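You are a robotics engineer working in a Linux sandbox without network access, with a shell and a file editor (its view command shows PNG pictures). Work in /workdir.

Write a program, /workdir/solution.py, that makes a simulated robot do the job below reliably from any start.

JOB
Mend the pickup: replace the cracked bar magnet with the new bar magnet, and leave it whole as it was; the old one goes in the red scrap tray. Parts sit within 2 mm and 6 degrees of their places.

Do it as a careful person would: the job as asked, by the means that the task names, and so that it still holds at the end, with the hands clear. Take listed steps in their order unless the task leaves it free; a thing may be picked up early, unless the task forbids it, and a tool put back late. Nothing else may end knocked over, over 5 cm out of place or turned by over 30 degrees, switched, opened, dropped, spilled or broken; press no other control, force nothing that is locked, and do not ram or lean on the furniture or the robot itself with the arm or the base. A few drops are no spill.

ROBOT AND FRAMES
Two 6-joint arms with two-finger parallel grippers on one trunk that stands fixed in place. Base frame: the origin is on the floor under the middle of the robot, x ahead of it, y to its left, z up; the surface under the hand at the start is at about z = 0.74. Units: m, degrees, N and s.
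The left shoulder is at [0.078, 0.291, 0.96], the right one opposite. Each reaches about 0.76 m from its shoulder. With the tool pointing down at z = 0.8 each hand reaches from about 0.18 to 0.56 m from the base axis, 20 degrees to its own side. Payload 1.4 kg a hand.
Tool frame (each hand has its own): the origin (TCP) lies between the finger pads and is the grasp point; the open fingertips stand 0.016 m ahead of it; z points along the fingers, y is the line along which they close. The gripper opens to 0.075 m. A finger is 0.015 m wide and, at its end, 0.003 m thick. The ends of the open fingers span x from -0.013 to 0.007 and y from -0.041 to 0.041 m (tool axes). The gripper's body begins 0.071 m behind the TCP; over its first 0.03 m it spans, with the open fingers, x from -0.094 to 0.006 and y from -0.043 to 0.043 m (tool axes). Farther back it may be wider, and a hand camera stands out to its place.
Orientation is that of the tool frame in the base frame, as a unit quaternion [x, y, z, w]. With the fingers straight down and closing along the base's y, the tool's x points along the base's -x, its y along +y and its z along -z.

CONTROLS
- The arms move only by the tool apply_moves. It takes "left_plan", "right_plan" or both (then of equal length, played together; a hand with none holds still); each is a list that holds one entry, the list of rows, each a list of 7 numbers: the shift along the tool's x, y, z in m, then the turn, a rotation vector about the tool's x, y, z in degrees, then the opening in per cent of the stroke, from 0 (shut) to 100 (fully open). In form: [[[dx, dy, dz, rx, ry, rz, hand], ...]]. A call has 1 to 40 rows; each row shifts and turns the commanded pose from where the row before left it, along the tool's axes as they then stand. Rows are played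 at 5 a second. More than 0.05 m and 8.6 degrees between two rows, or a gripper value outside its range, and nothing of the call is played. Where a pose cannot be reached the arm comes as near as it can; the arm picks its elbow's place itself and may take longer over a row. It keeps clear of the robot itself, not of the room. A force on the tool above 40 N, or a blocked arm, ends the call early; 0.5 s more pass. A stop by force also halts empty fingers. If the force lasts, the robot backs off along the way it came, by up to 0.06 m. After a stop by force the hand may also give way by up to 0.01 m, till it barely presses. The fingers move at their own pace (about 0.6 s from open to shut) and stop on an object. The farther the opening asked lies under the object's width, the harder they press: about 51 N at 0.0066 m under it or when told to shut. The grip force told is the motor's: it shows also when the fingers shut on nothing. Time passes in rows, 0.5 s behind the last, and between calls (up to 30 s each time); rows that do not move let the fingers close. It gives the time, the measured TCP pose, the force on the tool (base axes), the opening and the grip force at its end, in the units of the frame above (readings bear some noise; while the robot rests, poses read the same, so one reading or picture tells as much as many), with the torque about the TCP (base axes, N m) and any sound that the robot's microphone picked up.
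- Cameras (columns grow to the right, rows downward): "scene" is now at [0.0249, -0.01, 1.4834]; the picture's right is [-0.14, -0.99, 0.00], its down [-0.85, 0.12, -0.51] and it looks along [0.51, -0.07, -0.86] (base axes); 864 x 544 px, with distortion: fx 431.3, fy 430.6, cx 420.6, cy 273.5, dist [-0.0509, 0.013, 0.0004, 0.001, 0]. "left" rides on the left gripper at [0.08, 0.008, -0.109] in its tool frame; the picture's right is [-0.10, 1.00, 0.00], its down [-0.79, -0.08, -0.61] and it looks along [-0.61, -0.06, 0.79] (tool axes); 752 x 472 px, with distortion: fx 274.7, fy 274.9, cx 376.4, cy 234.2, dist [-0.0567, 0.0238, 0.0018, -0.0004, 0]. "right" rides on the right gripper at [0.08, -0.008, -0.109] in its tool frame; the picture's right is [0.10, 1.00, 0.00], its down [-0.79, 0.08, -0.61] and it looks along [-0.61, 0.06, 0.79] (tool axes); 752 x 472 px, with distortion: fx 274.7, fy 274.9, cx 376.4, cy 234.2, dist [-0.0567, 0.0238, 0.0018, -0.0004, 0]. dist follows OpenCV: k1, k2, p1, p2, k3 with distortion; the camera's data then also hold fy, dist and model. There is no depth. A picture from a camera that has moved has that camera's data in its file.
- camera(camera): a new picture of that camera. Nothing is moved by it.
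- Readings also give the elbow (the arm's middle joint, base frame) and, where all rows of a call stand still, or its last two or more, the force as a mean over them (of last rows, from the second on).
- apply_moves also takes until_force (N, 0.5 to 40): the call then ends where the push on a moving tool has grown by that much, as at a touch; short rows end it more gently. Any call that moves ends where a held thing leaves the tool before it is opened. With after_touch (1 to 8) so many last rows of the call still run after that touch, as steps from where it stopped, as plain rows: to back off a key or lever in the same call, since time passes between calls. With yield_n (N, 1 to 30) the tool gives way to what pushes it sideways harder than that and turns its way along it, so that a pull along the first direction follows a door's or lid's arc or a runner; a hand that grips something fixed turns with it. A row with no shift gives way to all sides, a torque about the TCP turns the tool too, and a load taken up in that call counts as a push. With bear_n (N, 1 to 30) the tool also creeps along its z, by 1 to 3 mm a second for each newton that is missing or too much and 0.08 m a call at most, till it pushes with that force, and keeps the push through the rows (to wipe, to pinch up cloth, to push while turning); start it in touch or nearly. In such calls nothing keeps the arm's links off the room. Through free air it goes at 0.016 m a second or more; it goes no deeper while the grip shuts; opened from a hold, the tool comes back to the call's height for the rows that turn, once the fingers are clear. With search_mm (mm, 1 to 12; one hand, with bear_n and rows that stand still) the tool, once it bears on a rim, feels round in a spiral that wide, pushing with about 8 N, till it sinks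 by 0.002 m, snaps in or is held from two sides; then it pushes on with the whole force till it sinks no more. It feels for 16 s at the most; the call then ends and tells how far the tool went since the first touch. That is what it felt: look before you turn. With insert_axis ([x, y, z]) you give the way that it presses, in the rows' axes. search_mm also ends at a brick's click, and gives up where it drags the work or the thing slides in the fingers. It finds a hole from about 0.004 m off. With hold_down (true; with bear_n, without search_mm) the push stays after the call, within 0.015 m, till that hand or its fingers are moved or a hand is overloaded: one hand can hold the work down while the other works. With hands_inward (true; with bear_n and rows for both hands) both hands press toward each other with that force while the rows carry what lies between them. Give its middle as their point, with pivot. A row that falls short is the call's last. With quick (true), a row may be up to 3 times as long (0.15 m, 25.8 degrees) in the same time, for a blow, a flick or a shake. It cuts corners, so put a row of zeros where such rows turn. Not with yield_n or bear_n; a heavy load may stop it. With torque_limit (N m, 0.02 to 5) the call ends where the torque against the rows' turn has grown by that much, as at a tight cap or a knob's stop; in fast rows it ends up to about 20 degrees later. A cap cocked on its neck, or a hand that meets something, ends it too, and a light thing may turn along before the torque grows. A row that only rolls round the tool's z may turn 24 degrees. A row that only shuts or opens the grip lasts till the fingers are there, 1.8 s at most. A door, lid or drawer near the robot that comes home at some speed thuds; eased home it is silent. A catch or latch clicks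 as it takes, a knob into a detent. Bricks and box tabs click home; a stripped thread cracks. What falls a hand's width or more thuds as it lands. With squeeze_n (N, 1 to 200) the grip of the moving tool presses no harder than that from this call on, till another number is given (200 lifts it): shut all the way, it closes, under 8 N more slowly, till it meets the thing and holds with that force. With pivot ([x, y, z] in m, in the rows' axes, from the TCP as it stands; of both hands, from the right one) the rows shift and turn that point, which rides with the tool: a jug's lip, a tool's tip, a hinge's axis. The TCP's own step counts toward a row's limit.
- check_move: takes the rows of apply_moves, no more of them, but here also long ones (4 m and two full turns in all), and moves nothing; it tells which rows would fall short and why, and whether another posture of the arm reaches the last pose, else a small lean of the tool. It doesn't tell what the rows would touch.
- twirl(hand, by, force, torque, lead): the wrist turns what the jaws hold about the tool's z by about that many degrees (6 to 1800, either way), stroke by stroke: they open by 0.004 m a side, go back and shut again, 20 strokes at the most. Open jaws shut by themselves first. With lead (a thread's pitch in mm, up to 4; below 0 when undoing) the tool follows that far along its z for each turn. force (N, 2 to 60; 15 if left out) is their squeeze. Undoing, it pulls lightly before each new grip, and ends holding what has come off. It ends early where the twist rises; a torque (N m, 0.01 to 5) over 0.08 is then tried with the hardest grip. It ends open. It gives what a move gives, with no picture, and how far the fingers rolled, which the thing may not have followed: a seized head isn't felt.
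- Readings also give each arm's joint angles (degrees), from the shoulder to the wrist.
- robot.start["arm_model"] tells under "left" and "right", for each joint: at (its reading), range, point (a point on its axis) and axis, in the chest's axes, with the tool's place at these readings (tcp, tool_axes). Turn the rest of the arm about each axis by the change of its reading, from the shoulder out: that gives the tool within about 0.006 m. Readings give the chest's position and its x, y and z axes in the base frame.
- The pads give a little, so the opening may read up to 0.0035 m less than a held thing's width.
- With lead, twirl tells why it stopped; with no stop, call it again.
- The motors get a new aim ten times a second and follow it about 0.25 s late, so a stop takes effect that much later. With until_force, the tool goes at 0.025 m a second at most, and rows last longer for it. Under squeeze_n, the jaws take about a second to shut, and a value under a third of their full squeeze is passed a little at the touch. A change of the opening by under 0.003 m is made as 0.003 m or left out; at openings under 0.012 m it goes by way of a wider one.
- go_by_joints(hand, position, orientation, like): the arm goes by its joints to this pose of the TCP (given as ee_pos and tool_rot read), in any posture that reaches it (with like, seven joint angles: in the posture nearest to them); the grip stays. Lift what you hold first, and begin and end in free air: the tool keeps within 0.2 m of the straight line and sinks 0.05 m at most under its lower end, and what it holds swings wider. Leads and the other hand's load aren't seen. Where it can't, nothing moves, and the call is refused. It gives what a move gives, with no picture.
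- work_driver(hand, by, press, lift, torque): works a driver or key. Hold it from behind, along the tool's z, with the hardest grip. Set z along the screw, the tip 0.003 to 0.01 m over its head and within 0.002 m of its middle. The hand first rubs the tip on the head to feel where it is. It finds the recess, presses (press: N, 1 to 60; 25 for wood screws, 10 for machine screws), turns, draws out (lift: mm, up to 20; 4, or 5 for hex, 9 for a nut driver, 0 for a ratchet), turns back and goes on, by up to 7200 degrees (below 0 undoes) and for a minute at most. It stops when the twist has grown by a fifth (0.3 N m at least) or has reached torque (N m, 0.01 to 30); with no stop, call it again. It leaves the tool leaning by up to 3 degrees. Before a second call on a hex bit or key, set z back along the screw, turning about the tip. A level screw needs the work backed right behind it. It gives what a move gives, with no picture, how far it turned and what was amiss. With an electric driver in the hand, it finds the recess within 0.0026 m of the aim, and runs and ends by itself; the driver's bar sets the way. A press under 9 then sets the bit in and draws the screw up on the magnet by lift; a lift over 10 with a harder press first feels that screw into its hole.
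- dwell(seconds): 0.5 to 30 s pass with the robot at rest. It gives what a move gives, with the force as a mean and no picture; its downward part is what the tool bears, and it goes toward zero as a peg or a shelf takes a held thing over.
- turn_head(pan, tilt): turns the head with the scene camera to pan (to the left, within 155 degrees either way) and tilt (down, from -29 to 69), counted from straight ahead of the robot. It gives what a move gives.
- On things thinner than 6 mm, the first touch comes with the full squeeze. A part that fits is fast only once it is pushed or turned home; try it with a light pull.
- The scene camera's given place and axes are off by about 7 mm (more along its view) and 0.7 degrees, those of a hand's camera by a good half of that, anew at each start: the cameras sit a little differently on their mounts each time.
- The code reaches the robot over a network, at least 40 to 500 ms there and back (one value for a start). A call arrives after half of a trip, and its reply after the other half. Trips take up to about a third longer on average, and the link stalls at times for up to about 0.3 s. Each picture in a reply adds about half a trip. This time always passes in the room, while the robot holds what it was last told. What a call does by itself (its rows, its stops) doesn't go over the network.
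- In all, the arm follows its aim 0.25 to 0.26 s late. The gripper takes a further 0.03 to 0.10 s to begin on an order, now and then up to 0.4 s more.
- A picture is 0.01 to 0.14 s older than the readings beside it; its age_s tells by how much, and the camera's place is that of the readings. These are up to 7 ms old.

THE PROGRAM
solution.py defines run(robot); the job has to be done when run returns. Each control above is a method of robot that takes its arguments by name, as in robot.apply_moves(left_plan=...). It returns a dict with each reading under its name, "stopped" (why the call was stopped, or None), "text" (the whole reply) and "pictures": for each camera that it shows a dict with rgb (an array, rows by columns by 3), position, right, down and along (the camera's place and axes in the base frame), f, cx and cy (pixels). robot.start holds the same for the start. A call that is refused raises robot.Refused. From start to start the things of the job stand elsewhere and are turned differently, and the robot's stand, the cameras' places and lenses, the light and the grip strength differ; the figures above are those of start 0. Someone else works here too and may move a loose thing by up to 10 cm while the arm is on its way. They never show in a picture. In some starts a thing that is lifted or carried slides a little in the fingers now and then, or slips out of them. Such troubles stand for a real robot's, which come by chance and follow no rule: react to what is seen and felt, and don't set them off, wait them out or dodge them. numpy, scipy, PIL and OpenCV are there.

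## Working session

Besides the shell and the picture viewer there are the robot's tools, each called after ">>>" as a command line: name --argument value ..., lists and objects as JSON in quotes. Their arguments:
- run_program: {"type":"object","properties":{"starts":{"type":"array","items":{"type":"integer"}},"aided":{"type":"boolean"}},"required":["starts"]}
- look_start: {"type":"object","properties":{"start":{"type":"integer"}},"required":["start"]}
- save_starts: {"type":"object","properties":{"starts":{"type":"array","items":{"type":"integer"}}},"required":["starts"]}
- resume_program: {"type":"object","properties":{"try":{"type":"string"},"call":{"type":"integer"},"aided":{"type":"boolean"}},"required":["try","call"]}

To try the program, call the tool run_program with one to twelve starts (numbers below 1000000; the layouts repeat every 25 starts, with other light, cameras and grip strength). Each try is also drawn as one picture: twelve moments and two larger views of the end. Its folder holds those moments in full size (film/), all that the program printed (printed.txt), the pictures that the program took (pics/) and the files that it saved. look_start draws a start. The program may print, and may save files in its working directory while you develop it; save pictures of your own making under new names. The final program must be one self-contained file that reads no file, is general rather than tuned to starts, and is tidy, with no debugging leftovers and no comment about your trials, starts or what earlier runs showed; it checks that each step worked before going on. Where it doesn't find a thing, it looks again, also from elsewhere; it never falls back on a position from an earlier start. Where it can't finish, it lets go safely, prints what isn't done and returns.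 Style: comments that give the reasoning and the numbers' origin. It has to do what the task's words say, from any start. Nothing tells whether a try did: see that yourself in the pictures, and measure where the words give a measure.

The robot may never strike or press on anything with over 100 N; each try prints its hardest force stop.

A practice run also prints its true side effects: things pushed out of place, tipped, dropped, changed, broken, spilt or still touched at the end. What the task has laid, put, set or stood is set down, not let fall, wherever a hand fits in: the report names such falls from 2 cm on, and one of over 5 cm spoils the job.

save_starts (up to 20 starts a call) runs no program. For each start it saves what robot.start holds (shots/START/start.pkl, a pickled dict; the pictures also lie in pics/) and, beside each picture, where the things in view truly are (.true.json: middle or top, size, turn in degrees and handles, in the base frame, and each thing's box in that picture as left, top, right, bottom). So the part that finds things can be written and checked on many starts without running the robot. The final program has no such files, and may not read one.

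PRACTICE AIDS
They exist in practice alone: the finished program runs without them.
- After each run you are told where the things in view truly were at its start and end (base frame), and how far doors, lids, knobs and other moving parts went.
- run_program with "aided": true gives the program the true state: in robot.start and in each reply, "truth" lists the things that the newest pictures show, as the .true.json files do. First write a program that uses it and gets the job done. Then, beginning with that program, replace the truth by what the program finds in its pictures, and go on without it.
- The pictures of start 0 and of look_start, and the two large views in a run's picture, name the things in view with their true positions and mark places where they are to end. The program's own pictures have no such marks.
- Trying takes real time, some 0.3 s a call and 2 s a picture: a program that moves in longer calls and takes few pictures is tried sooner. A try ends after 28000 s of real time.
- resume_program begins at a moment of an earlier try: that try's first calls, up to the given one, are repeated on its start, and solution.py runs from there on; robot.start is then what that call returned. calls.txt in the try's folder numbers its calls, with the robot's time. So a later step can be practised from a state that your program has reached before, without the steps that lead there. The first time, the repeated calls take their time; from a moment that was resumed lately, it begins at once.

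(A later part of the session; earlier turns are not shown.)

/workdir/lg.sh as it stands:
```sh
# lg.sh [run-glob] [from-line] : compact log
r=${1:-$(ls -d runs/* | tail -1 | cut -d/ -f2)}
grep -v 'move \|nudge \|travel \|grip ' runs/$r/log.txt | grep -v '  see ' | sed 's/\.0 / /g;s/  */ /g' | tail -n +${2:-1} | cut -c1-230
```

```bash
cd /workdir; sh lg.sh 076_start110 | sed -n '/FAKE/,$p' | grep -v "ODD $\|in seat\|steer" | sed 's/SURVEY body 0 0 0; pickup/SURVEY p/;s/leaflet.*rest [-0-9 ]*;//;s/; sill.*//' | head -84 | cut -c1-150
```

```text
 72 139 FAKE SLIP bobbin 61
 72 139 TROUBLE the held thing left the tool (fake)
 76 148 SURVEY p 532 145 -89;  new magnet 440 65 -167; cracked magnet 532 145 -89; bobbin 590 186 -85; cover 435 257 -90
 76 148 INSPECT bobbin 589.7 185.7 740 0 0 -85.4
 79 163 MADE OUT bobbin merit 0.69 way 2 594.3 183.8 740 0 0 -89.3 TRUE 601 170 z 6 yaw -91 tilt 0.0
 79 163 TRANSFER cracked magnet -> tray
 79 163 PICK cracked magnet left lean 25 ends False off 0 way 0 at 532 145 769.5 0 0 -89.3
 97 204 LAY 440 120 740 0 0 0.0
110 232 TRANSFER cracked magnet -> tray
110 232 PICK cracked magnet right lean 30 ends False off 0 way 0 at 441.1 120.4 740 0 0 -0.2
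129 274 LAY 544.7 -146.2 744 0 0 1.2
131 281 FAKE SLIP cracked magnet 110
131 281 TROUBLE the held thing left the tool (fake)
139 305 SURVEY p 532 145 -89;  new magnet 444 70 -168; cracked magnet 485 30 3; bobbin 592 191 -88; cover 439 262 -90
139 305 INSPECT cracked magnet 485.2 30.4 740 0 0 2.7
142 320 MADE OUT cracked magnet merit 0.77 way 0 481.7 23.9 740 -0 -0 -177.7 TRUE 493 12 z 3 yaw 2 tilt 0.0
142 320 INSPECT bobbin 592.4 190.7 740 0 0 -88.1
146 340 MADE OUT bobbin merit 0.72 way 2 592.7 185.2 740 0 0 -89.3 TRUE 601 170 z 6 yaw -91 tilt 0.0
146 340 TRANSFER cracked magnet -> tray
146 340 PICK cracked magnet right lean 30 ends False off 0 way 0 at 481.7 23.9 740 0 0 2.3
163 388 LAY 548.4 -141.9 744 0 0 0.6
177 414 TRANSFER new magnet -> pickup
177 414 PICK new magnet left lean 30 ends False off 0 way 0 at 444.3 69.5 740 -0 -0 -167.7
194 450 INSERT
208 474 LANDED 0 -1.1 3.8 -0.3 0 0.2 TRUE 546 129 z 37 yaw 90 tilt 3.0
210 476 SLID -1.3 0.1 0 -0.2 4.2 -0.2 0.88 TRUE 542 130 z 46 yaw 90 tilt 3.0
225 494 LANDED -0.1 -0.4 -0.4 -0.3 1.1 -0.1 TRUE 546 130 z 33 yaw 90 tilt 0.0
229 499 TRANSFER bobbin -> upright
229 499 DRAG bobbin left lean 30 by -0.8 65 0 0 0 0.0
249 535 INSPECT bobbin 603.4 255.6 740 0 0 -89.0
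253 541 MADE OUT bobbin merit 0.67 way 2 597.6 183 740 0 0 -88.5 TRUE 601 170 z 6 yaw -91 tilt 0.0
253 541 TRANSFER bobbin -> upright
253 541 DRAG bobbin left lean 30 by -37.4 87.3 0 0 0 0.0
256 555 TROUBLE the left arm does not reach [0.597 0.183 0.768]
263 579 SURVEY p 532 145 -89;  new magnet 616 194 91; bobbin 592 191 -88; cover 439 262 -90
263 579 INSPECT new magnet 615.6 194.2 740 0 0 90.9
266 594 MADE OUT new magnet merit 0.00 way 0 0 0 0 0 0 0 TRUE 546 130 z 33 yaw 90 tilt 0.0
269 601 MADE OUT new magnet merit 0.64 way 0 532 145 769.5 0 0 -89.3 TRUE 546 130 z 33 yaw 90 tilt 0.0
269 601 INSPECT bobbin 592 191 740 0 0 -88.0
272 610 MADE OUT bobbin merit 0.42 way 0 587.6 185.6 740 0 0 -89.8 TRUE 601 170 z 6 yaw -91 tilt 0.0
275 618 MADE OUT bobbin merit 0.48 way 0 587.4 186 740 0 0 -89.7 TRUE 601 170 z 6 yaw -91 tilt 0.0
275 618 TRANSFER cracked magnet -> tray
275 618 TROUBLE neither hand can get at the cracked magnet
282 646 SURVEY p 532 145 -89;  new magnet 613 190 92; bobbin 592 191 -88; cover 439 262 -90
282 646 INSPECT new magnet 612.5 189.9 740 0 0 91.7
285 660 MADE OUT new magnet merit 0.51 way 1 626.9 207.7 743.4 -33.5 -34.1 87.9 TRUE 546 130 z 33 yaw 90 tilt 0.0
288 667 MADE OUT new magnet merit 0.70 way 0 532 145 769.5 0 0 -89.3 TRUE 546 130 z 33 yaw 90 tilt 0.0
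288 667 TRANSFER cracked magnet -> tray
288 667 TROUBLE neither hand can get at the cracked magnet
291 680 SURVEY p 532 145 -89;  new magnet 532 145 -89; bobbin 587 186 -88; cover 434 257 -90
291 680 INSPECT cracked magnet 612.5 189.9 740 0 0 -88.3
294 694 MADE OUT cracked magnet merit 0.00 way 0 0 0 0 0 0 0 TRUE 556 -157 z 7 yaw 1 tilt 0.0
297 700 MADE OUT cracked magnet merit 0.00 way 0 0 0 0 0 0 0 TRUE 556 -157 z 7 yaw 1 tilt 0.0
300 706 MADE OUT cracked magnet merit 0.00 way 0 0 0 0 0 0 0 TRUE 556 -157 z 7 yaw 1 tilt 0.0
303 713 MADE OUT cracked magnet merit 0.00 way 0 0 0 0 0 0 0 TRUE 556 -157 z 7 yaw 1 tilt 0.0
303 713 TROUBLE the cracked magnet cannot be found
308 732 SURVEY p 532 145 -89;  new magnet 532 145 -89; bobbin 585 181 -86; cover 432 252 -90
308 732 INSPECT cracked magnet 612.5 189.9 740 0 0 -88.3
311 746 MADE OUT cracked magnet merit 0.00 way 0 0 0 0 0 0 0 TRUE 556 -157 z 7 yaw 1 tilt 0.0
314 754 MADE OUT cracked magnet merit 0.36 way 1 691.8 92.2 740 -0.3 -0.6 -21.1 TRUE 556 -157 z 7 yaw 1 tilt 0.0
317 763 MADE OUT cracked magnet merit 0.00 way 0 0 0 0 0 0 0 TRUE 556 -157 z 7 yaw 1 tilt 0.0
320 772 MADE OUT cracked magnet merit 0.49 way 1 709.3 85.3 740 0 0 159.3 TRUE 556 -157 z 7 yaw 1 tilt 0.0
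320 772 TRANSFER cracked magnet -> tray
320 772 TROUBLE neither hand can get at the cracked magnet
325 791 SURVEY p 532 145 -89;  new magnet 532 145 -89; bobbin 584 181 -87; cover 432 252 -90
325 791 INSPECT cracked magnet 583.2 173.9 740 0 0 91.4
328 805 MADE OUT cracked magnet merit 0.55 way 1 517.5 146.1 773.3 -31.9 33.3 -83 TRUE 556 -157 z 7 yaw 1 tilt 0.0
331 812 MADE OUT cracked magnet merit 0.00 way 0 0 0 0 0 0 0 TRUE 556 -157 z 7 yaw 1 tilt 0.0
331 812 TRANSFER cracked magnet -> tray
331 812 TROUBLE neither hand can get at the cracked magnet
336 830 SURVEY p 532 145 -89;  new magnet 532 145 -89; bobbin 584 181 -87; cover 432 252 -90
336 830 INSPECT cracked magnet 517.5 146.1 773.3 -31.9 33.3 -83.0
339 844 MADE OUT cracked magnet merit 0.54 way 0 528 145 775.3 -0.4 0.3 -89.4 TRUE 556 -157 z 7 yaw 1 tilt 0.0
342 851 MADE OUT cracked magnet merit 0.59 way 0 528.7 145.2 775 -0.6 -0.1 -89.9 TRUE 556 -157 z 7 yaw 1 tilt 0.0
345 862 MADE OUT cracked magnet merit 0.69 way 0 532 146 773.8 3.6 2 -89.2 TRUE 556 -157 z 7 yaw 1 tilt 0.0
345 862 TRANSFER cracked magnet -> tray
345 862 PICK cracked magnet left lean 25 ends False off 0 way 0 at 532 146 773.8 3.6 2 -89.2
363 900 SLID -0.1 -0.3 -3.3 0.3 -5.1 0.2 0.79 TRUE 556 -157 z 7 yaw 1 tilt 0.0
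363 900 LAY 410 30 740 -0 -0 -90.0
374 920 TRANSFER cracked magnet -> tray
374 920 PICK cracked magnet right lean 30 ends False off 0 way 0 at 410.9 35 740 -0 -0 -90.1
392 963 SLID -1.8 0 0 -0.1 2.3 -0.2 0.92 TRUE 556 -157 z 7 yaw 1 tilt 0.0
392 963 LAY 543.3 -150.5 744 -0 -0 -179.1
404 987 TRANSFER bobbin -> pickup
```

View /workdir/runs/076_start110/film.png

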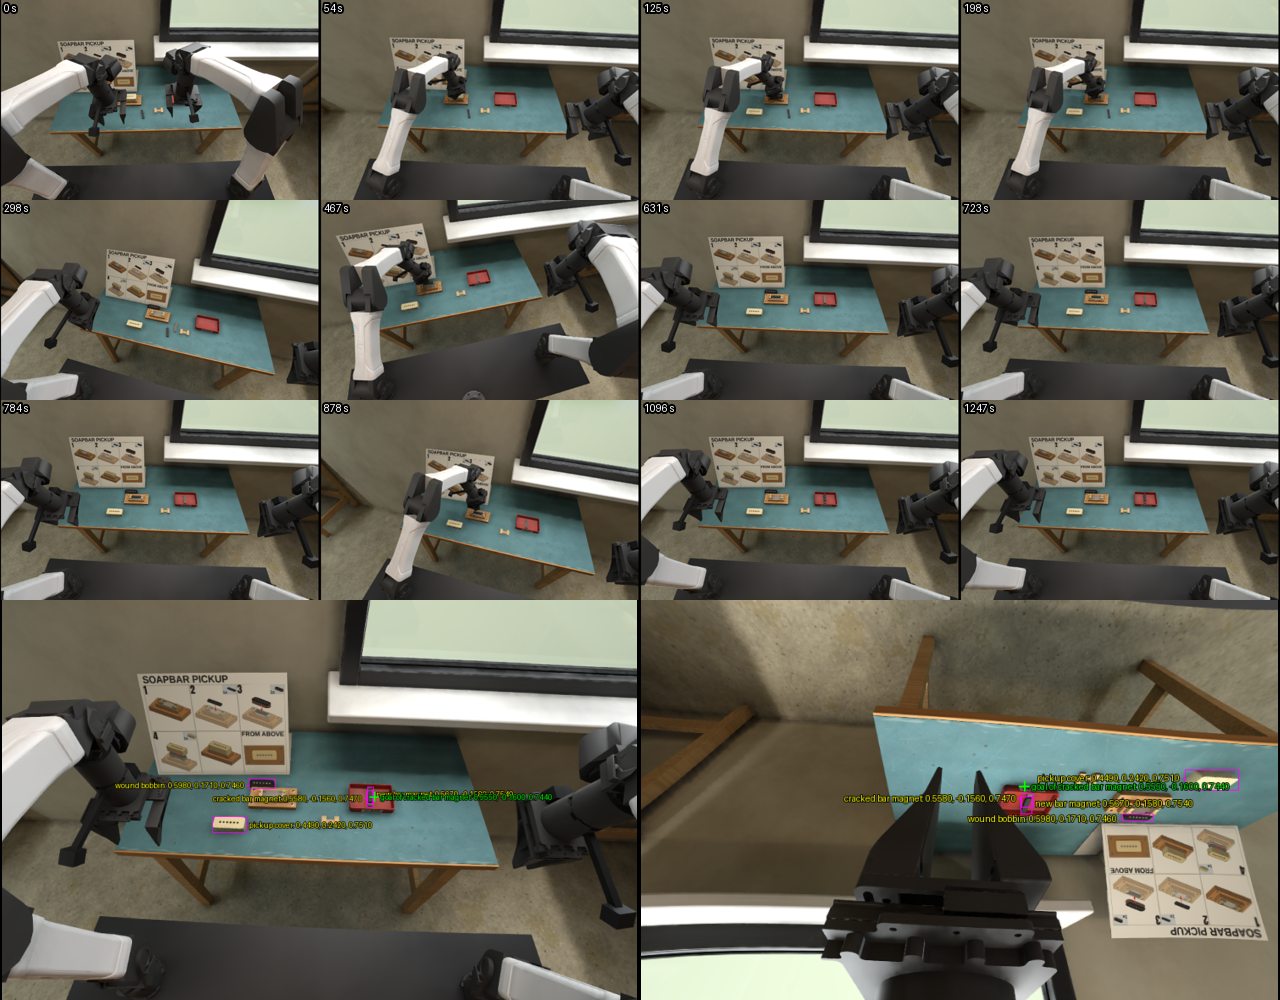

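```bash
cd /workdir; python3 - <<'EOF'
import glob,re
for r in sorted(glob.glob('runs/0[4-7]*')):
    try:L=open(r+'/log.txt',errors='ignore').readlines()
    except:continue
    if any('FAKE' in l or ' DROP ' in l for l in L):continue
    pick=None;ph=''
    for i,l in enumerate(L):
        w=l.split()
        if 'PICK' in l:pick=(w[3],w[-6],w[-5],w[-4],w[0]);ph='pick'
        if 'LAY' in l:ph='lay>%s,%s'%(w[3],w[4])
        if 'INSERT' in l:ph='ins'
        if 'TROUBLE' in l and ('left the' in l or 'not in the fingers' in l or 'slip' in l):
            m=next((x for x in L[i:] if 'MADE OUT' in x),'')
            print(r[5:],pick,ph,w[0],'|',' '.join(L[i-1].split()[2:])[-60:],'|',' '.join(m.split()[4:])[:75])
EOF
sh lg.sh 076_start116 | sed -n '/FAKE/,$p' | grep -v "ODD $\|in seat" | sed 's/SURVEY body 0 0 0; pickup/SURVEY p/;s/; sill.*//;s/tray.*rest [-0-9 ]*;//' | awk '$1<70 || $1>128' | head -64 | cut -c1-150
```

```text
043_start5 ('bobbin', '542.2', '172.1', '776.0', '35') lay>530.0,340.0 54 | travel left err -4.9 -2.8 -0.7 0.9 1.4 0.6 | 
044_start40 ('cover', '538.0', '137.7', '768.0', '4') lay>450.0,260.0 22 | ng left the tool; the commanded pose is now the measured one | 
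044_start42 ('bobbin', '499.3', '182.9', '776.0', '34') lay>490.0,340.0 51 | ng left the tool; the commanded pose is now the measured one | 
044_start43 ('bobbin', '487.7', '133.3', '776.0', '33') lay>470.0,300.0 50 | ng left the tool; the commanded pose is now the measured one | 
049_start57 ('cover', '502.0', '84.0', '768.0', '4') pick 19 | easured one [0.495, 0.0788, 0.8317] [0.2082, -0.331, 1.0005] | 
054_start103 ('bobbin', '555.9', '137.3', '776.0', '34') lay>550.0,300.0 51 | sured one [0.5497, 0.2431, 0.8199] [0.2335, -0.3494, 1.0007] | bobbin merit 0.89 way 0 561.9 265.7 740.0 0.0 0.0 -1.0
054_start104 ('bobbin', '536.8', '176.3', '776.0', '36') lay>530.0,340.0 54 | sured one [0.5338, 0.2966, 0.8227] [0.2342, -0.3506, 1.0007] | bobbin merit 0.81 way 0 504.6 274.8 740.0 -0.0 -0.0 -147.3
056_start112 ('cover', '495.2', '124.2', '768.0', '4') lay>390.0,240.0 28 | asured one [0.3906, 0.2521, 0.799] [0.2334, -0.3504, 1.0007] | cover merit 0.89 way 0 386.3 234.4 740.0 0.0 0.0 -84.2
057_start134 ('bobbin', '498.8', '303.5', '740.0', '184') ins 203 | sured one [0.4816, 0.2447, 0.8123] [0.2232, -0.3541, 0.9969] | bobbin merit 0.93 way 0 456.4 298.5 740.0 -0.0 -0.0 -96.5
057_start135 ('bobbin', '524.8', '299.4', '740.0', '167') ins 185 | asured one [0.5307, 0.2953, 0.7941] [0.2327, -0.3502, 1.011] | bobbin merit 0.85 way 0 523.7 301.3 740.0 0.0 0.0 -82.2
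057_start135 ('bobbin', '523.7', '301.3', '740.0', '194') ins 213 | sured one [0.5474, 0.1665, 0.8338] [0.2327, -0.3502, 1.0111] | bobbin merit 0.66 way 0 544.0 135.7 776.0 0.0 0.0 -90.0
069_start155 ('bobbin', '507.8', '342.0', '740.0', '157') pick 173 | asured one [0.5191, 0.3318, 0.7812] [0.2378, -0.361, 1.0071] | bobbin merit 0.89 way 0 507.4 342.2 740.0 0.0 0.0 -89.0
069_start165 ('bobbin', '553.9', '141.1', '776.0', '43') pick 63 | easured one [0.5501, 0.1293, 0.82] [0.2328, -0.3499, 1.0008] | bobbin merit 0.63 way 0 553.9 141.1 776.0 0.0 0.0 -89.9
070_start168 ('cracked', '381.2', '28.8', '740.0', '91') lay>506.0,-160.2 110 | easured one [0.2341, 0.3445, 1.0107] [0.4171, -0.0418, 0.82] | cracked magnet merit 0.82 way 0 405.1 -13.9 743.8 -20.5 -5.8 -2.0
070_start168 ('bobbin', '490.6', '272.9', '740.0', '241') ins 260 | sured one [0.4867, 0.1817, 0.8234] [0.2307, -0.3525, 1.0093] | bobbin merit 0.68 way 0 477.9 218.4 750.8 -11.3 -11.1 -88.8
070_start174 ('new', '395.1', '39.6', '740.0', '121') ins 142 | asured one [0.3615, 0.0726, 0.8096] [0.206, -0.3515, 1.0044] | new magnet merit 0.50 way 1 358.4 80.9 740.0 -0.0 -0.0 -117.7
070_start221 ('bobbin', '533.0', '239.6', '740.0', '152') ins 171 | sured one [0.5357, 0.1624, 0.8278] [0.2209, -0.3427, 1.0049] | bobbin merit 0.83 way 0 536.7 207.0 740.0 -0.0 -0.0 -92.8
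 55 106 FAKE SLIP bobbin 56
 55 106 TROUBLE the held thing left the tool (fake)
 59 115 ODD bobbin TRUE 539 215 z 15 yaw -91 tilt 50.0
 59 115 SURVEY p 487 175 -90; leaflet 574 249 -92;  new magnet 339 151 -97; cracked magnet 487 175 -90; bobbin 485 256 -90; cover 395 299 -91
 59 115 INSPECT bobbin 484.9 255.9 740 -0 -0 -90.3
 62 128 MADE OUT bobbin merit 0.49 way 2 525.5 203.8 749.2 -32.2 34.6 -83.6 TRUE 539 215 z 15 yaw -91 tilt 50.0
 65 136 MADE OUT bobbin merit 0.52 way 2 523.7 202.9 751.1 -30.4 36.3 -79.3 TRUE 539 215 z 15 yaw -91 tilt 50.0
 68 148 MADE OUT bobbin merit 0.70 way 1 530.6 207.4 740 0 0 89.1 TRUE 539 215 z 15 yaw -91 tilt 50.0
 68 148 TRANSFER cracked magnet -> tray
 68 148 PICK cracked magnet left lean 30 ends False off 0 way 0 at 486.8 175.5 769.5 -0 -0 -90.2
130 277 LANDED 0.1 -0.3 0.4 -0.5 0.2 -0.1 TRUE 495 180 z 33 yaw -90 tilt 1.0
134 283 TRANSFER bobbin -> upright
134 283 PICK bobbin left lean 20 ends False off 0 way 1 at 530.6 207.4 740 0 0 89.1
138 311 TROUBLE the left hand does not see the bobbin where it was
145 335 ODD bobbin TRUE 539 215 z 15 yaw -91 tilt 50.0
145 335 SURVEY p 487 175 -90; leaflet 573 249 -92;  new magnet 487 175 -90; bobbin 531 207 89; cover 394 299 -91
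145 335 INSPECT bobbin 530.6 207.4 740 0 0 89.1
148 348 MADE OUT bobbin merit 0.42 way 2 546.7 215.6 740 -0 -0 -90.6 TRUE 539 215 z 15 yaw -91 tilt 50.0
151 356 MADE OUT bobbin merit 0.37 way 1 535.7 209 740 0 0 89.4 TRUE 539 215 z 15 yaw -91 tilt 50.0
154 368 MADE OUT bobbin merit 0.50 way 0 527 210 749.7 -36.6 36 -86.3 TRUE 539 215 z 15 yaw -91 tilt 50.0
157 376 MADE OUT bobbin merit 0.53 way 0 529.9 209 747.8 -31.8 29.5 -88.3 TRUE 539 215 z 15 yaw -91 tilt 50.0
157 376 TRANSFER bobbin -> table
157 376 TROUBLE neither hand can get at the bobbin
160 388 ODD bobbin TRUE 539 215 z 15 yaw -91 tilt 50.0
160 388 SURVEY p 487 175 -90; leaflet 574 249 -92;  new magnet 487 175 -90; bobbin 530 209 88; cover 395 299 -91
160 388 INSPECT bobbin 529.9 209 747.8 29.2 31.4 84.1
163 401 MADE OUT bobbin merit 0.51 way 2 531.9 210.1 747.9 -32 33.4 -85.7 TRUE 539 215 z 15 yaw -91 tilt 50.0
166 409 MADE OUT bobbin merit 0.51 way 2 532 210 747.9 -32 33.4 -85.7 TRUE 539 215 z 15 yaw -91 tilt 50.0
169 421 MADE OUT bobbin merit 0.50 way 0 527.1 209.8 749.7 -36.5 36 -86.3 TRUE 539 215 z 15 yaw -91 tilt 50.0
172 428 MADE OUT bobbin merit 0.50 way 0 529.9 209.3 747.9 -31.9 28.4 -88.5 TRUE 539 215 z 15 yaw -91 tilt 50.0
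172 428 TRANSFER bobbin -> table
172 428 TROUBLE neither hand can get at the bobbin
175 441 ODD bobbin TRUE 539 215 z 15 yaw -91 tilt 50.0
175 441 SURVEY p 487 175 -90; leaflet 574 249 -92;  new magnet 487 175 -90; bobbin 532 210 90; cover 395 299 -91
175 441 INSPECT bobbin 531.9 210.1 747.9 33.4 32 85.5
178 454 MADE OUT bobbin merit 0.42 way 2 546.8 213.5 740 -0 -0 -90.7 TRUE 539 215 z 15 yaw -91 tilt 50.0
181 461 MADE OUT bobbin merit 0.00 way 0 0 0 0 0 0 0 TRUE 539 215 z 15 yaw -91 tilt 50.0
184 474 MADE OUT bobbin merit 0.51 way 0 527.1 209.9 749.7 -36.4 35.7 -86.4 TRUE 539 215 z 15 yaw -91 tilt 50.0
187 481 MADE OUT bobbin merit 0.45 way 2 526.7 207.9 748.1 -34.8 35.8 -86.3 TRUE 539 215 z 15 yaw -91 tilt 50.0
187 481 TRANSFER bobbin -> upright
187 481 DRAG bobbin left lean 20 by -36 87.9 0 0 0 0.0
190 498 TROUBLE the bobbin has been moved to where it has to be taken in another way
193 506 ODD bobbin TRUE 539 215 z 15 yaw -91 tilt 50.0
193 506 SURVEY p 487 175 -90; leaflet 574 249 -92;  new magnet 487 175 -90; bobbin 512 150 89; cover 395 299 -91
193 506 INSPECT bobbin 511.6 149.8 740 0 0 89.4
196 520 MADE OUT bobbin merit 0.40 way 0 515.4 200.7 760 -36.4 37.8 -83.6 TRUE 539 215 z 15 yaw -91 tilt 50.0
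199 528 MADE OUT bobbin merit 0.35 way 2 547.1 211.7 740 -0 -0 -90.6 TRUE 539 215 z 15 yaw -91 tilt 50.0
202 541 MADE OUT bobbin merit 0.63 way 0 528.9 210.4 749.1 -29 29.4 -87.8 TRUE 539 215 z 15 yaw -91 tilt 50.0
205 549 MADE OUT bobbin merit 0.62 way 0 528.8 210.7 749.7 -29.1 29.4 -88 TRUE 539 215 z 15 yaw -91 tilt 50.0
205 549 TRANSFER bobbin -> table
205 549 TROUBLE neither hand can get at the bobbin
208 563 ODD bobbin TRUE 539 215 z 15 yaw -91 tilt 50.0
208 563 SURVEY p 487 175 -90; leaflet 574 249 -92;  new magnet 487 175 -90; bobbin 529 210 89; cover 395 299 -91
208 563 INSPECT bobbin 528.9 210.4 749.1 29.2 28.8 85.3
211 576 MADE OUT bobbin merit 0.36 way 1 536.1 211.4 740 -0 -0 -90.6 TRUE 539 215 z 15 yaw -91 tilt 50.0
214 585 MADE OUT bobbin merit 0.36 way 1 536 211.6 740 0 0 89.3 TRUE 539 215 z 15 yaw -91 tilt 50.0
217 597 MADE OUT bobbin merit 0.49 way 2 527.2 209.9 749.7 -36 35.6 -86.4 TRUE 539 215 z 15 yaw -91 tilt 50.0
220 605 MADE OUT bobbin merit 0.48 way 0 527.1 210 749.8 -36.1 35.8 -86.4 TRUE 539 215 z 15 yaw -91 tilt 50.0
220 605 TRANSFER bobbin -> table
220 605 TROUBLE neither hand can get at the bobbin
223 618 ODD bobbin TRUE 539 215 z 15 yaw -91 tilt 50.0
223 618 SURVEY p 487 175 -90; leaflet 574 249 -92;  new magnet 487 175 -90; bobbin 527 210 89; cover 395 299 -91
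223 618 INSPECT bobbin 527.2 209.9 749.7 35.3 35.7 83.2
226 631 MADE OUT bobbin merit 0.39 way 1 536.4 211 740 0 0 89.4 TRUE 539 215 z 15 yaw -91 tilt 50.0
```

```bash
cd /workdir; awk '$1>=283 && $1<=299' runs/076_start116/log.txt | sed 's/  */ /g' | grep -v "see \|SURVEY\|in seat" | cut -c1-170 | tail -22; grep -a "^ *29[5-7] " runs/076_start116/calls.txt | cut -c1-420;  sh lg.sh 076_start119 | sed -n '/FAKE/,$p' | grep -v "ODD $\|in seat\|steer" | sed 's/SURVEY body 0 0 0; pickup/SURVEY p/;s/; sill.*//;s/tray.*rest [-0-9 ]*;//' | awk '$1<70 || $1>150' | cut -c1-130 | head -75
```

```text
287 823 nudge -2.1 4.2 -4.0 | -0.4 1.8 0.1 left -2.8 1.0 -3.9 | -0.2 1.8 -0.1 F 1.3 -1.3 6.4
289 825 nudge -2.3 4.1 -4.0 | -0.4 2.1 -0.0 left -2.4 3.6 -3.5 | -0.1 2.4 0.1 F 0.1 -1.7 9.0
291 828 nudge -3.1 4.0 -6.1 | -0.1 2.6 0.1 left -3.0 3.6 -5.7 | 0.2 2.8 0.4 F 0.1 -2.4 10.5
293 830 nudge -2.8 3.5 -5.8 | 0.3 3.0 0.3 left -2.4 3.2 -6.0 | 1.0 3.5 0.5 F -0.4 -2.7 12.4
294 830 steer 1.3 -3.5 h13 y-0.1 | 1.5 -3.3 h12 y0.0 | 1.3 -3.1 h12 y-0.1 | 1.1 -2.6 h12 y-0.3 | 0.5 -2.0 h11 y-0.6 m0.76 tilt -1.0 -3.8 elbow 82
295 832 nudge -7.0 4.0 -16.3 | 1.0 3.8 0.6 left -6.2 3.6 -15.2 | 1.8 5.6 0.7 F -3.2 -2.2 16.4
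296 836 move -36.0 87.9 0.0 | -0.0 0.0 0.0 left -30.0 45.3 -1.2 | 9.8 6.0 4.4 F 2.4 -8.7 7.8
297 836 TROUBLE REFUSED apply_moves row 1 steps farther than a row can; nothing moved
298 837 grip 4.0 -> 3.2
299 837 TROUBLE REFUSED apply_moves row 1 steps farther than a row can; nothing moved
295 832.5 s apply_moves
296 835.6 s apply_moves
297 836.8 s apply_moves
 59 118 FAKE SLIP bobbin 70
 59 118 TROUBLE the held thing left the tool (fake)
 63 128 ODD bobbin TRUE 537 68 z 14 yaw -88 tilt 90.0
 63 128 SURVEY p 497 21 -90; leaflet 569 118 -88;  new magnet 371 -31 -43; cracked magnet 497 21 -90; bobbin 508 120 -90; cover 41
 63 128 INSPECT bobbin 508.3 119.8 740 0 0 -89.7
 66 142 MADE OUT bobbin merit 0.34 way 2 541 54.2 748.6 -30.7 29 -86.7 TRUE 537 68 z 14 yaw -88 tilt 90.0
 69 148 MADE OUT bobbin merit 0.40 way 2 539.7 55.1 749.1 -33.8 31.9 -86.2 TRUE 537 68 z 14 yaw -88 tilt 90.0
152 321 TRANSFER bobbin -> upright
152 321 PICK bobbin right lean 35 ends False off 22 way 1 at 538.3 52.2 740 0 0 -89.3
157 349 TROUBLE the right arm does not reach [0.546 0.028 0.773]
164 373 ODD bobbin TRUE 537 68 z 14 yaw -88 tilt 90.0
164 373 SURVEY p 497 21 -90; leaflet 567 119 -88;  new magnet 497 21 -90; bobbin 545 56 -89; cover 406 157 -90
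164 373 INSPECT bobbin 545.5 56.3 740 0 0 -88.8
167 388 MADE OUT bobbin merit 0.00 way 0 0 0 0 0 0 0 TRUE 537 68 z 14 yaw -88 tilt 90.0
170 396 MADE OUT bobbin merit 0.00 way 0 0 0 0 0 0 0 TRUE 537 68 z 14 yaw -88 tilt 90.0
175 413 MADE OUT bobbin merit 0.38 way 1 537.1 49.6 740 0 0 91.2 TRUE 537 68 z 14 yaw -88 tilt 90.0
180 425 MADE OUT bobbin merit 0.45 way 1 538 54.8 740 0 0 91.3 TRUE 537 68 z 14 yaw -88 tilt 90.0
180 425 TRANSFER bobbin -> pickup
180 425 DRAG bobbin left lean 25 by -36.8 87.6 0 0 0 0.0
183 443 TROUBLE the bobbin has been moved to where it has to be taken in another way
188 456 ODD bobbin TRUE 537 68 z 14 yaw -88 tilt 90.0
188 456 SURVEY p 497 21 -90; leaflet 569 118 -88;  new magnet 497 21 -90; bobbin 515 19 -90; cover 410 157 -90
188 456 INSPECT bobbin 514.7 19.1 740 0 0 -89.6
191 471 MADE OUT bobbin merit 0.00 way 0 0 0 0 0 0 0 TRUE 537 68 z 14 yaw -88 tilt 90.0
194 479 MADE OUT bobbin merit 0.33 way 2 527.6 32 759.9 -37.4 34.3 -88.2 TRUE 537 68 z 14 yaw -88 tilt 90.0
197 492 MADE OUT bobbin merit 0.00 way 0 0 0 0 0 0 0 TRUE 537 68 z 14 yaw -88 tilt 90.0
200 500 MADE OUT bobbin merit 0.30 way 1 538.3 27 740 0 0 -89.4 TRUE 537 68 z 14 yaw -88 tilt 90.0
200 500 TRANSFER bobbin -> table
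200 500 TROUBLE neither hand can get at the bobbin
203 513 ODD bobbin TRUE 537 68 z 14 yaw -88 tilt 90.0
203 513 SURVEY p 497 21 -90; leaflet 569 118 -88;  new magnet 497 21 -90; bobbin 528 32 -92; cover 410 157 -90
203 513 INSPECT bobbin 527.6 32 759.9 -37.4 34.3 -88.2
206 529 MADE OUT bobbin merit 0.00 way 0 0 0 0 0 0 0 TRUE 537 68 z 14 yaw -88 tilt 90.0
209 537 MADE OUT bobbin merit 0.00 way 0 0 0 0 0 0 0 TRUE 537 68 z 14 yaw -88 tilt 90.0
212 550 MADE OUT bobbin merit 0.44 way 1 537.5 43 740 0 0 90.8 TRUE 537 68 z 14 yaw -88 tilt 90.0
215 559 MADE OUT bobbin merit 0.43 way 1 537.6 47.2 740 0 0 -89.2 TRUE 537 68 z 14 yaw -88 tilt 90.0
215 559 TRANSFER bobbin -> upright
215 559 DRAG bobbin left lean 20 by -0.5 95 0 0 0 0.0
218 577 TROUBLE the left hand does not see the bobbin where it was
221 586 ODD bobbin TRUE 537 68 z 14 yaw -88 tilt 90.0
221 586 SURVEY p 497 21 -90; leaflet 569 118 -88;  new magnet 497 21 -90; bobbin 537 43 91; cover 410 157 -90
221 586 INSPECT bobbin 537.5 43 740 0 0 90.8
224 602 MADE OUT bobbin merit 0.38 way 0 496.8 20.9 776 0 0 -89.7 TRUE 537 68 z 14 yaw -88 tilt 90.0
227 610 MADE OUT bobbin merit 0.37 way 0 496.8 20.9 776 0 0 -89.7 TRUE 537 68 z 14 yaw -88 tilt 90.0
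230 623 MADE OUT bobbin merit 0.46 way 0 545.9 51.4 740 0 0 -89.3 TRUE 537 68 z 14 yaw -88 tilt 90.0
233 632 MADE OUT bobbin merit 0.42 way 1 537.7 48.8 740 0 0 -88.7 TRUE 537 68 z 14 yaw -88 tilt 90.0
233 632 TRANSFER bobbin -> pickup
233 632 DRAG bobbin left lean 20 by -36.8 87.6 0 0 0 0.0
264 689 STOP stopped in row 14 (left hand): the arm was blocked (hand on something outside); the commanded pose is now the measure
264 689 TROUBLE the left arm stopped: stopped in row 14 (left hand): the arm was blocked (hand on something outside); the commande
269 700 ODD bobbin TRUE 545 73 z 15 yaw -89 tilt 120.0
269 700 SURVEY p 497 21 -90; leaflet 570 118 -88;  new magnet 497 21 -90; bobbin 484 107 89; cover 410 157 -90
269 700 INSPECT bobbin 483.9 106.9 740 0 0 88.9
272 714 MADE OUT bobbin merit 0.40 way 1 546.5 64.1 740.1 4.2 3.9 90.8 TRUE 545 73 z 15 yaw -89 tilt 120.0
275 723 MADE OUT bobbin merit 0.66 way 1 549.2 63.7 740 0 0 -89.3 TRUE 545 73 z 15 yaw -89 tilt 120.0
278 735 MADE OUT bobbin merit 0.30 way 2 549.4 58 740 0 0 -88.8 TRUE 545 73 z 15 yaw -89 tilt 120.0
281 742 MADE OUT bobbin merit 0.31 way 2 549.2 57.7 740 0 0 -88.8 TRUE 545 73 z 15 yaw -89 tilt 120.0
281 742 TRANSFER bobbin -> upright
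281 742 DRAG bobbin left lean 20 by -36.8 87.6 0 0 0 0.0
310 798 INSPECT bobbin 532 142.9 740 0 0 -89.5
313 804 MADE OUT bobbin merit 0.64 way 2 527.4 110.7 740 0 0 -30 TRUE 526 119 z 6 yaw -30 tilt 180.0
313 804 TRANSFER bobbin -> upright
313 804 DRAG bobbin left lean 15 by -39.1 38.7 0 0 0 0.0
326 840 INSPECT bobbin 487.1 148.8 740 0 0 -30.2
329 848 MADE OUT bobbin merit 0.99 way 2 497.2 136.9 740 0 0 -30 TRUE 496 145 z 6 yaw -30 tilt 180.0
329 848 TRANSFER bobbin -> upright
329 848 DRAG bobbin left lean 15 by -9.7 23 0 0 0 0.0
341 884 INSPECT bobbin 486.7 158.4 740 0 0 -29.7
344 892 MADE OUT bobbin merit 1.00 way 2 495.4 145.7 740 0 0 -29.6 TRUE 493 154 z 6 yaw -30 tilt 180.0
344 892 TRANSFER bobbin -> upright
344 892 DRAG bobbin left lean 15 by -36.8 87.6 0 0 0 0.0
356 929 INSPECT bobbin 456.7 231.6 740 0 0 -29.9
359 937 MADE OUT bobbin merit 1.02 way 2 468.4 204.8 740 0 0 -29.6 TRUE 467 213 z 6 yaw -30 tilt 180.0
359 937 TRANSFER bobbin -> upright
359 937 DRAG bobbin left lean 10 by -0.1 25 0 0 0 0.0
```

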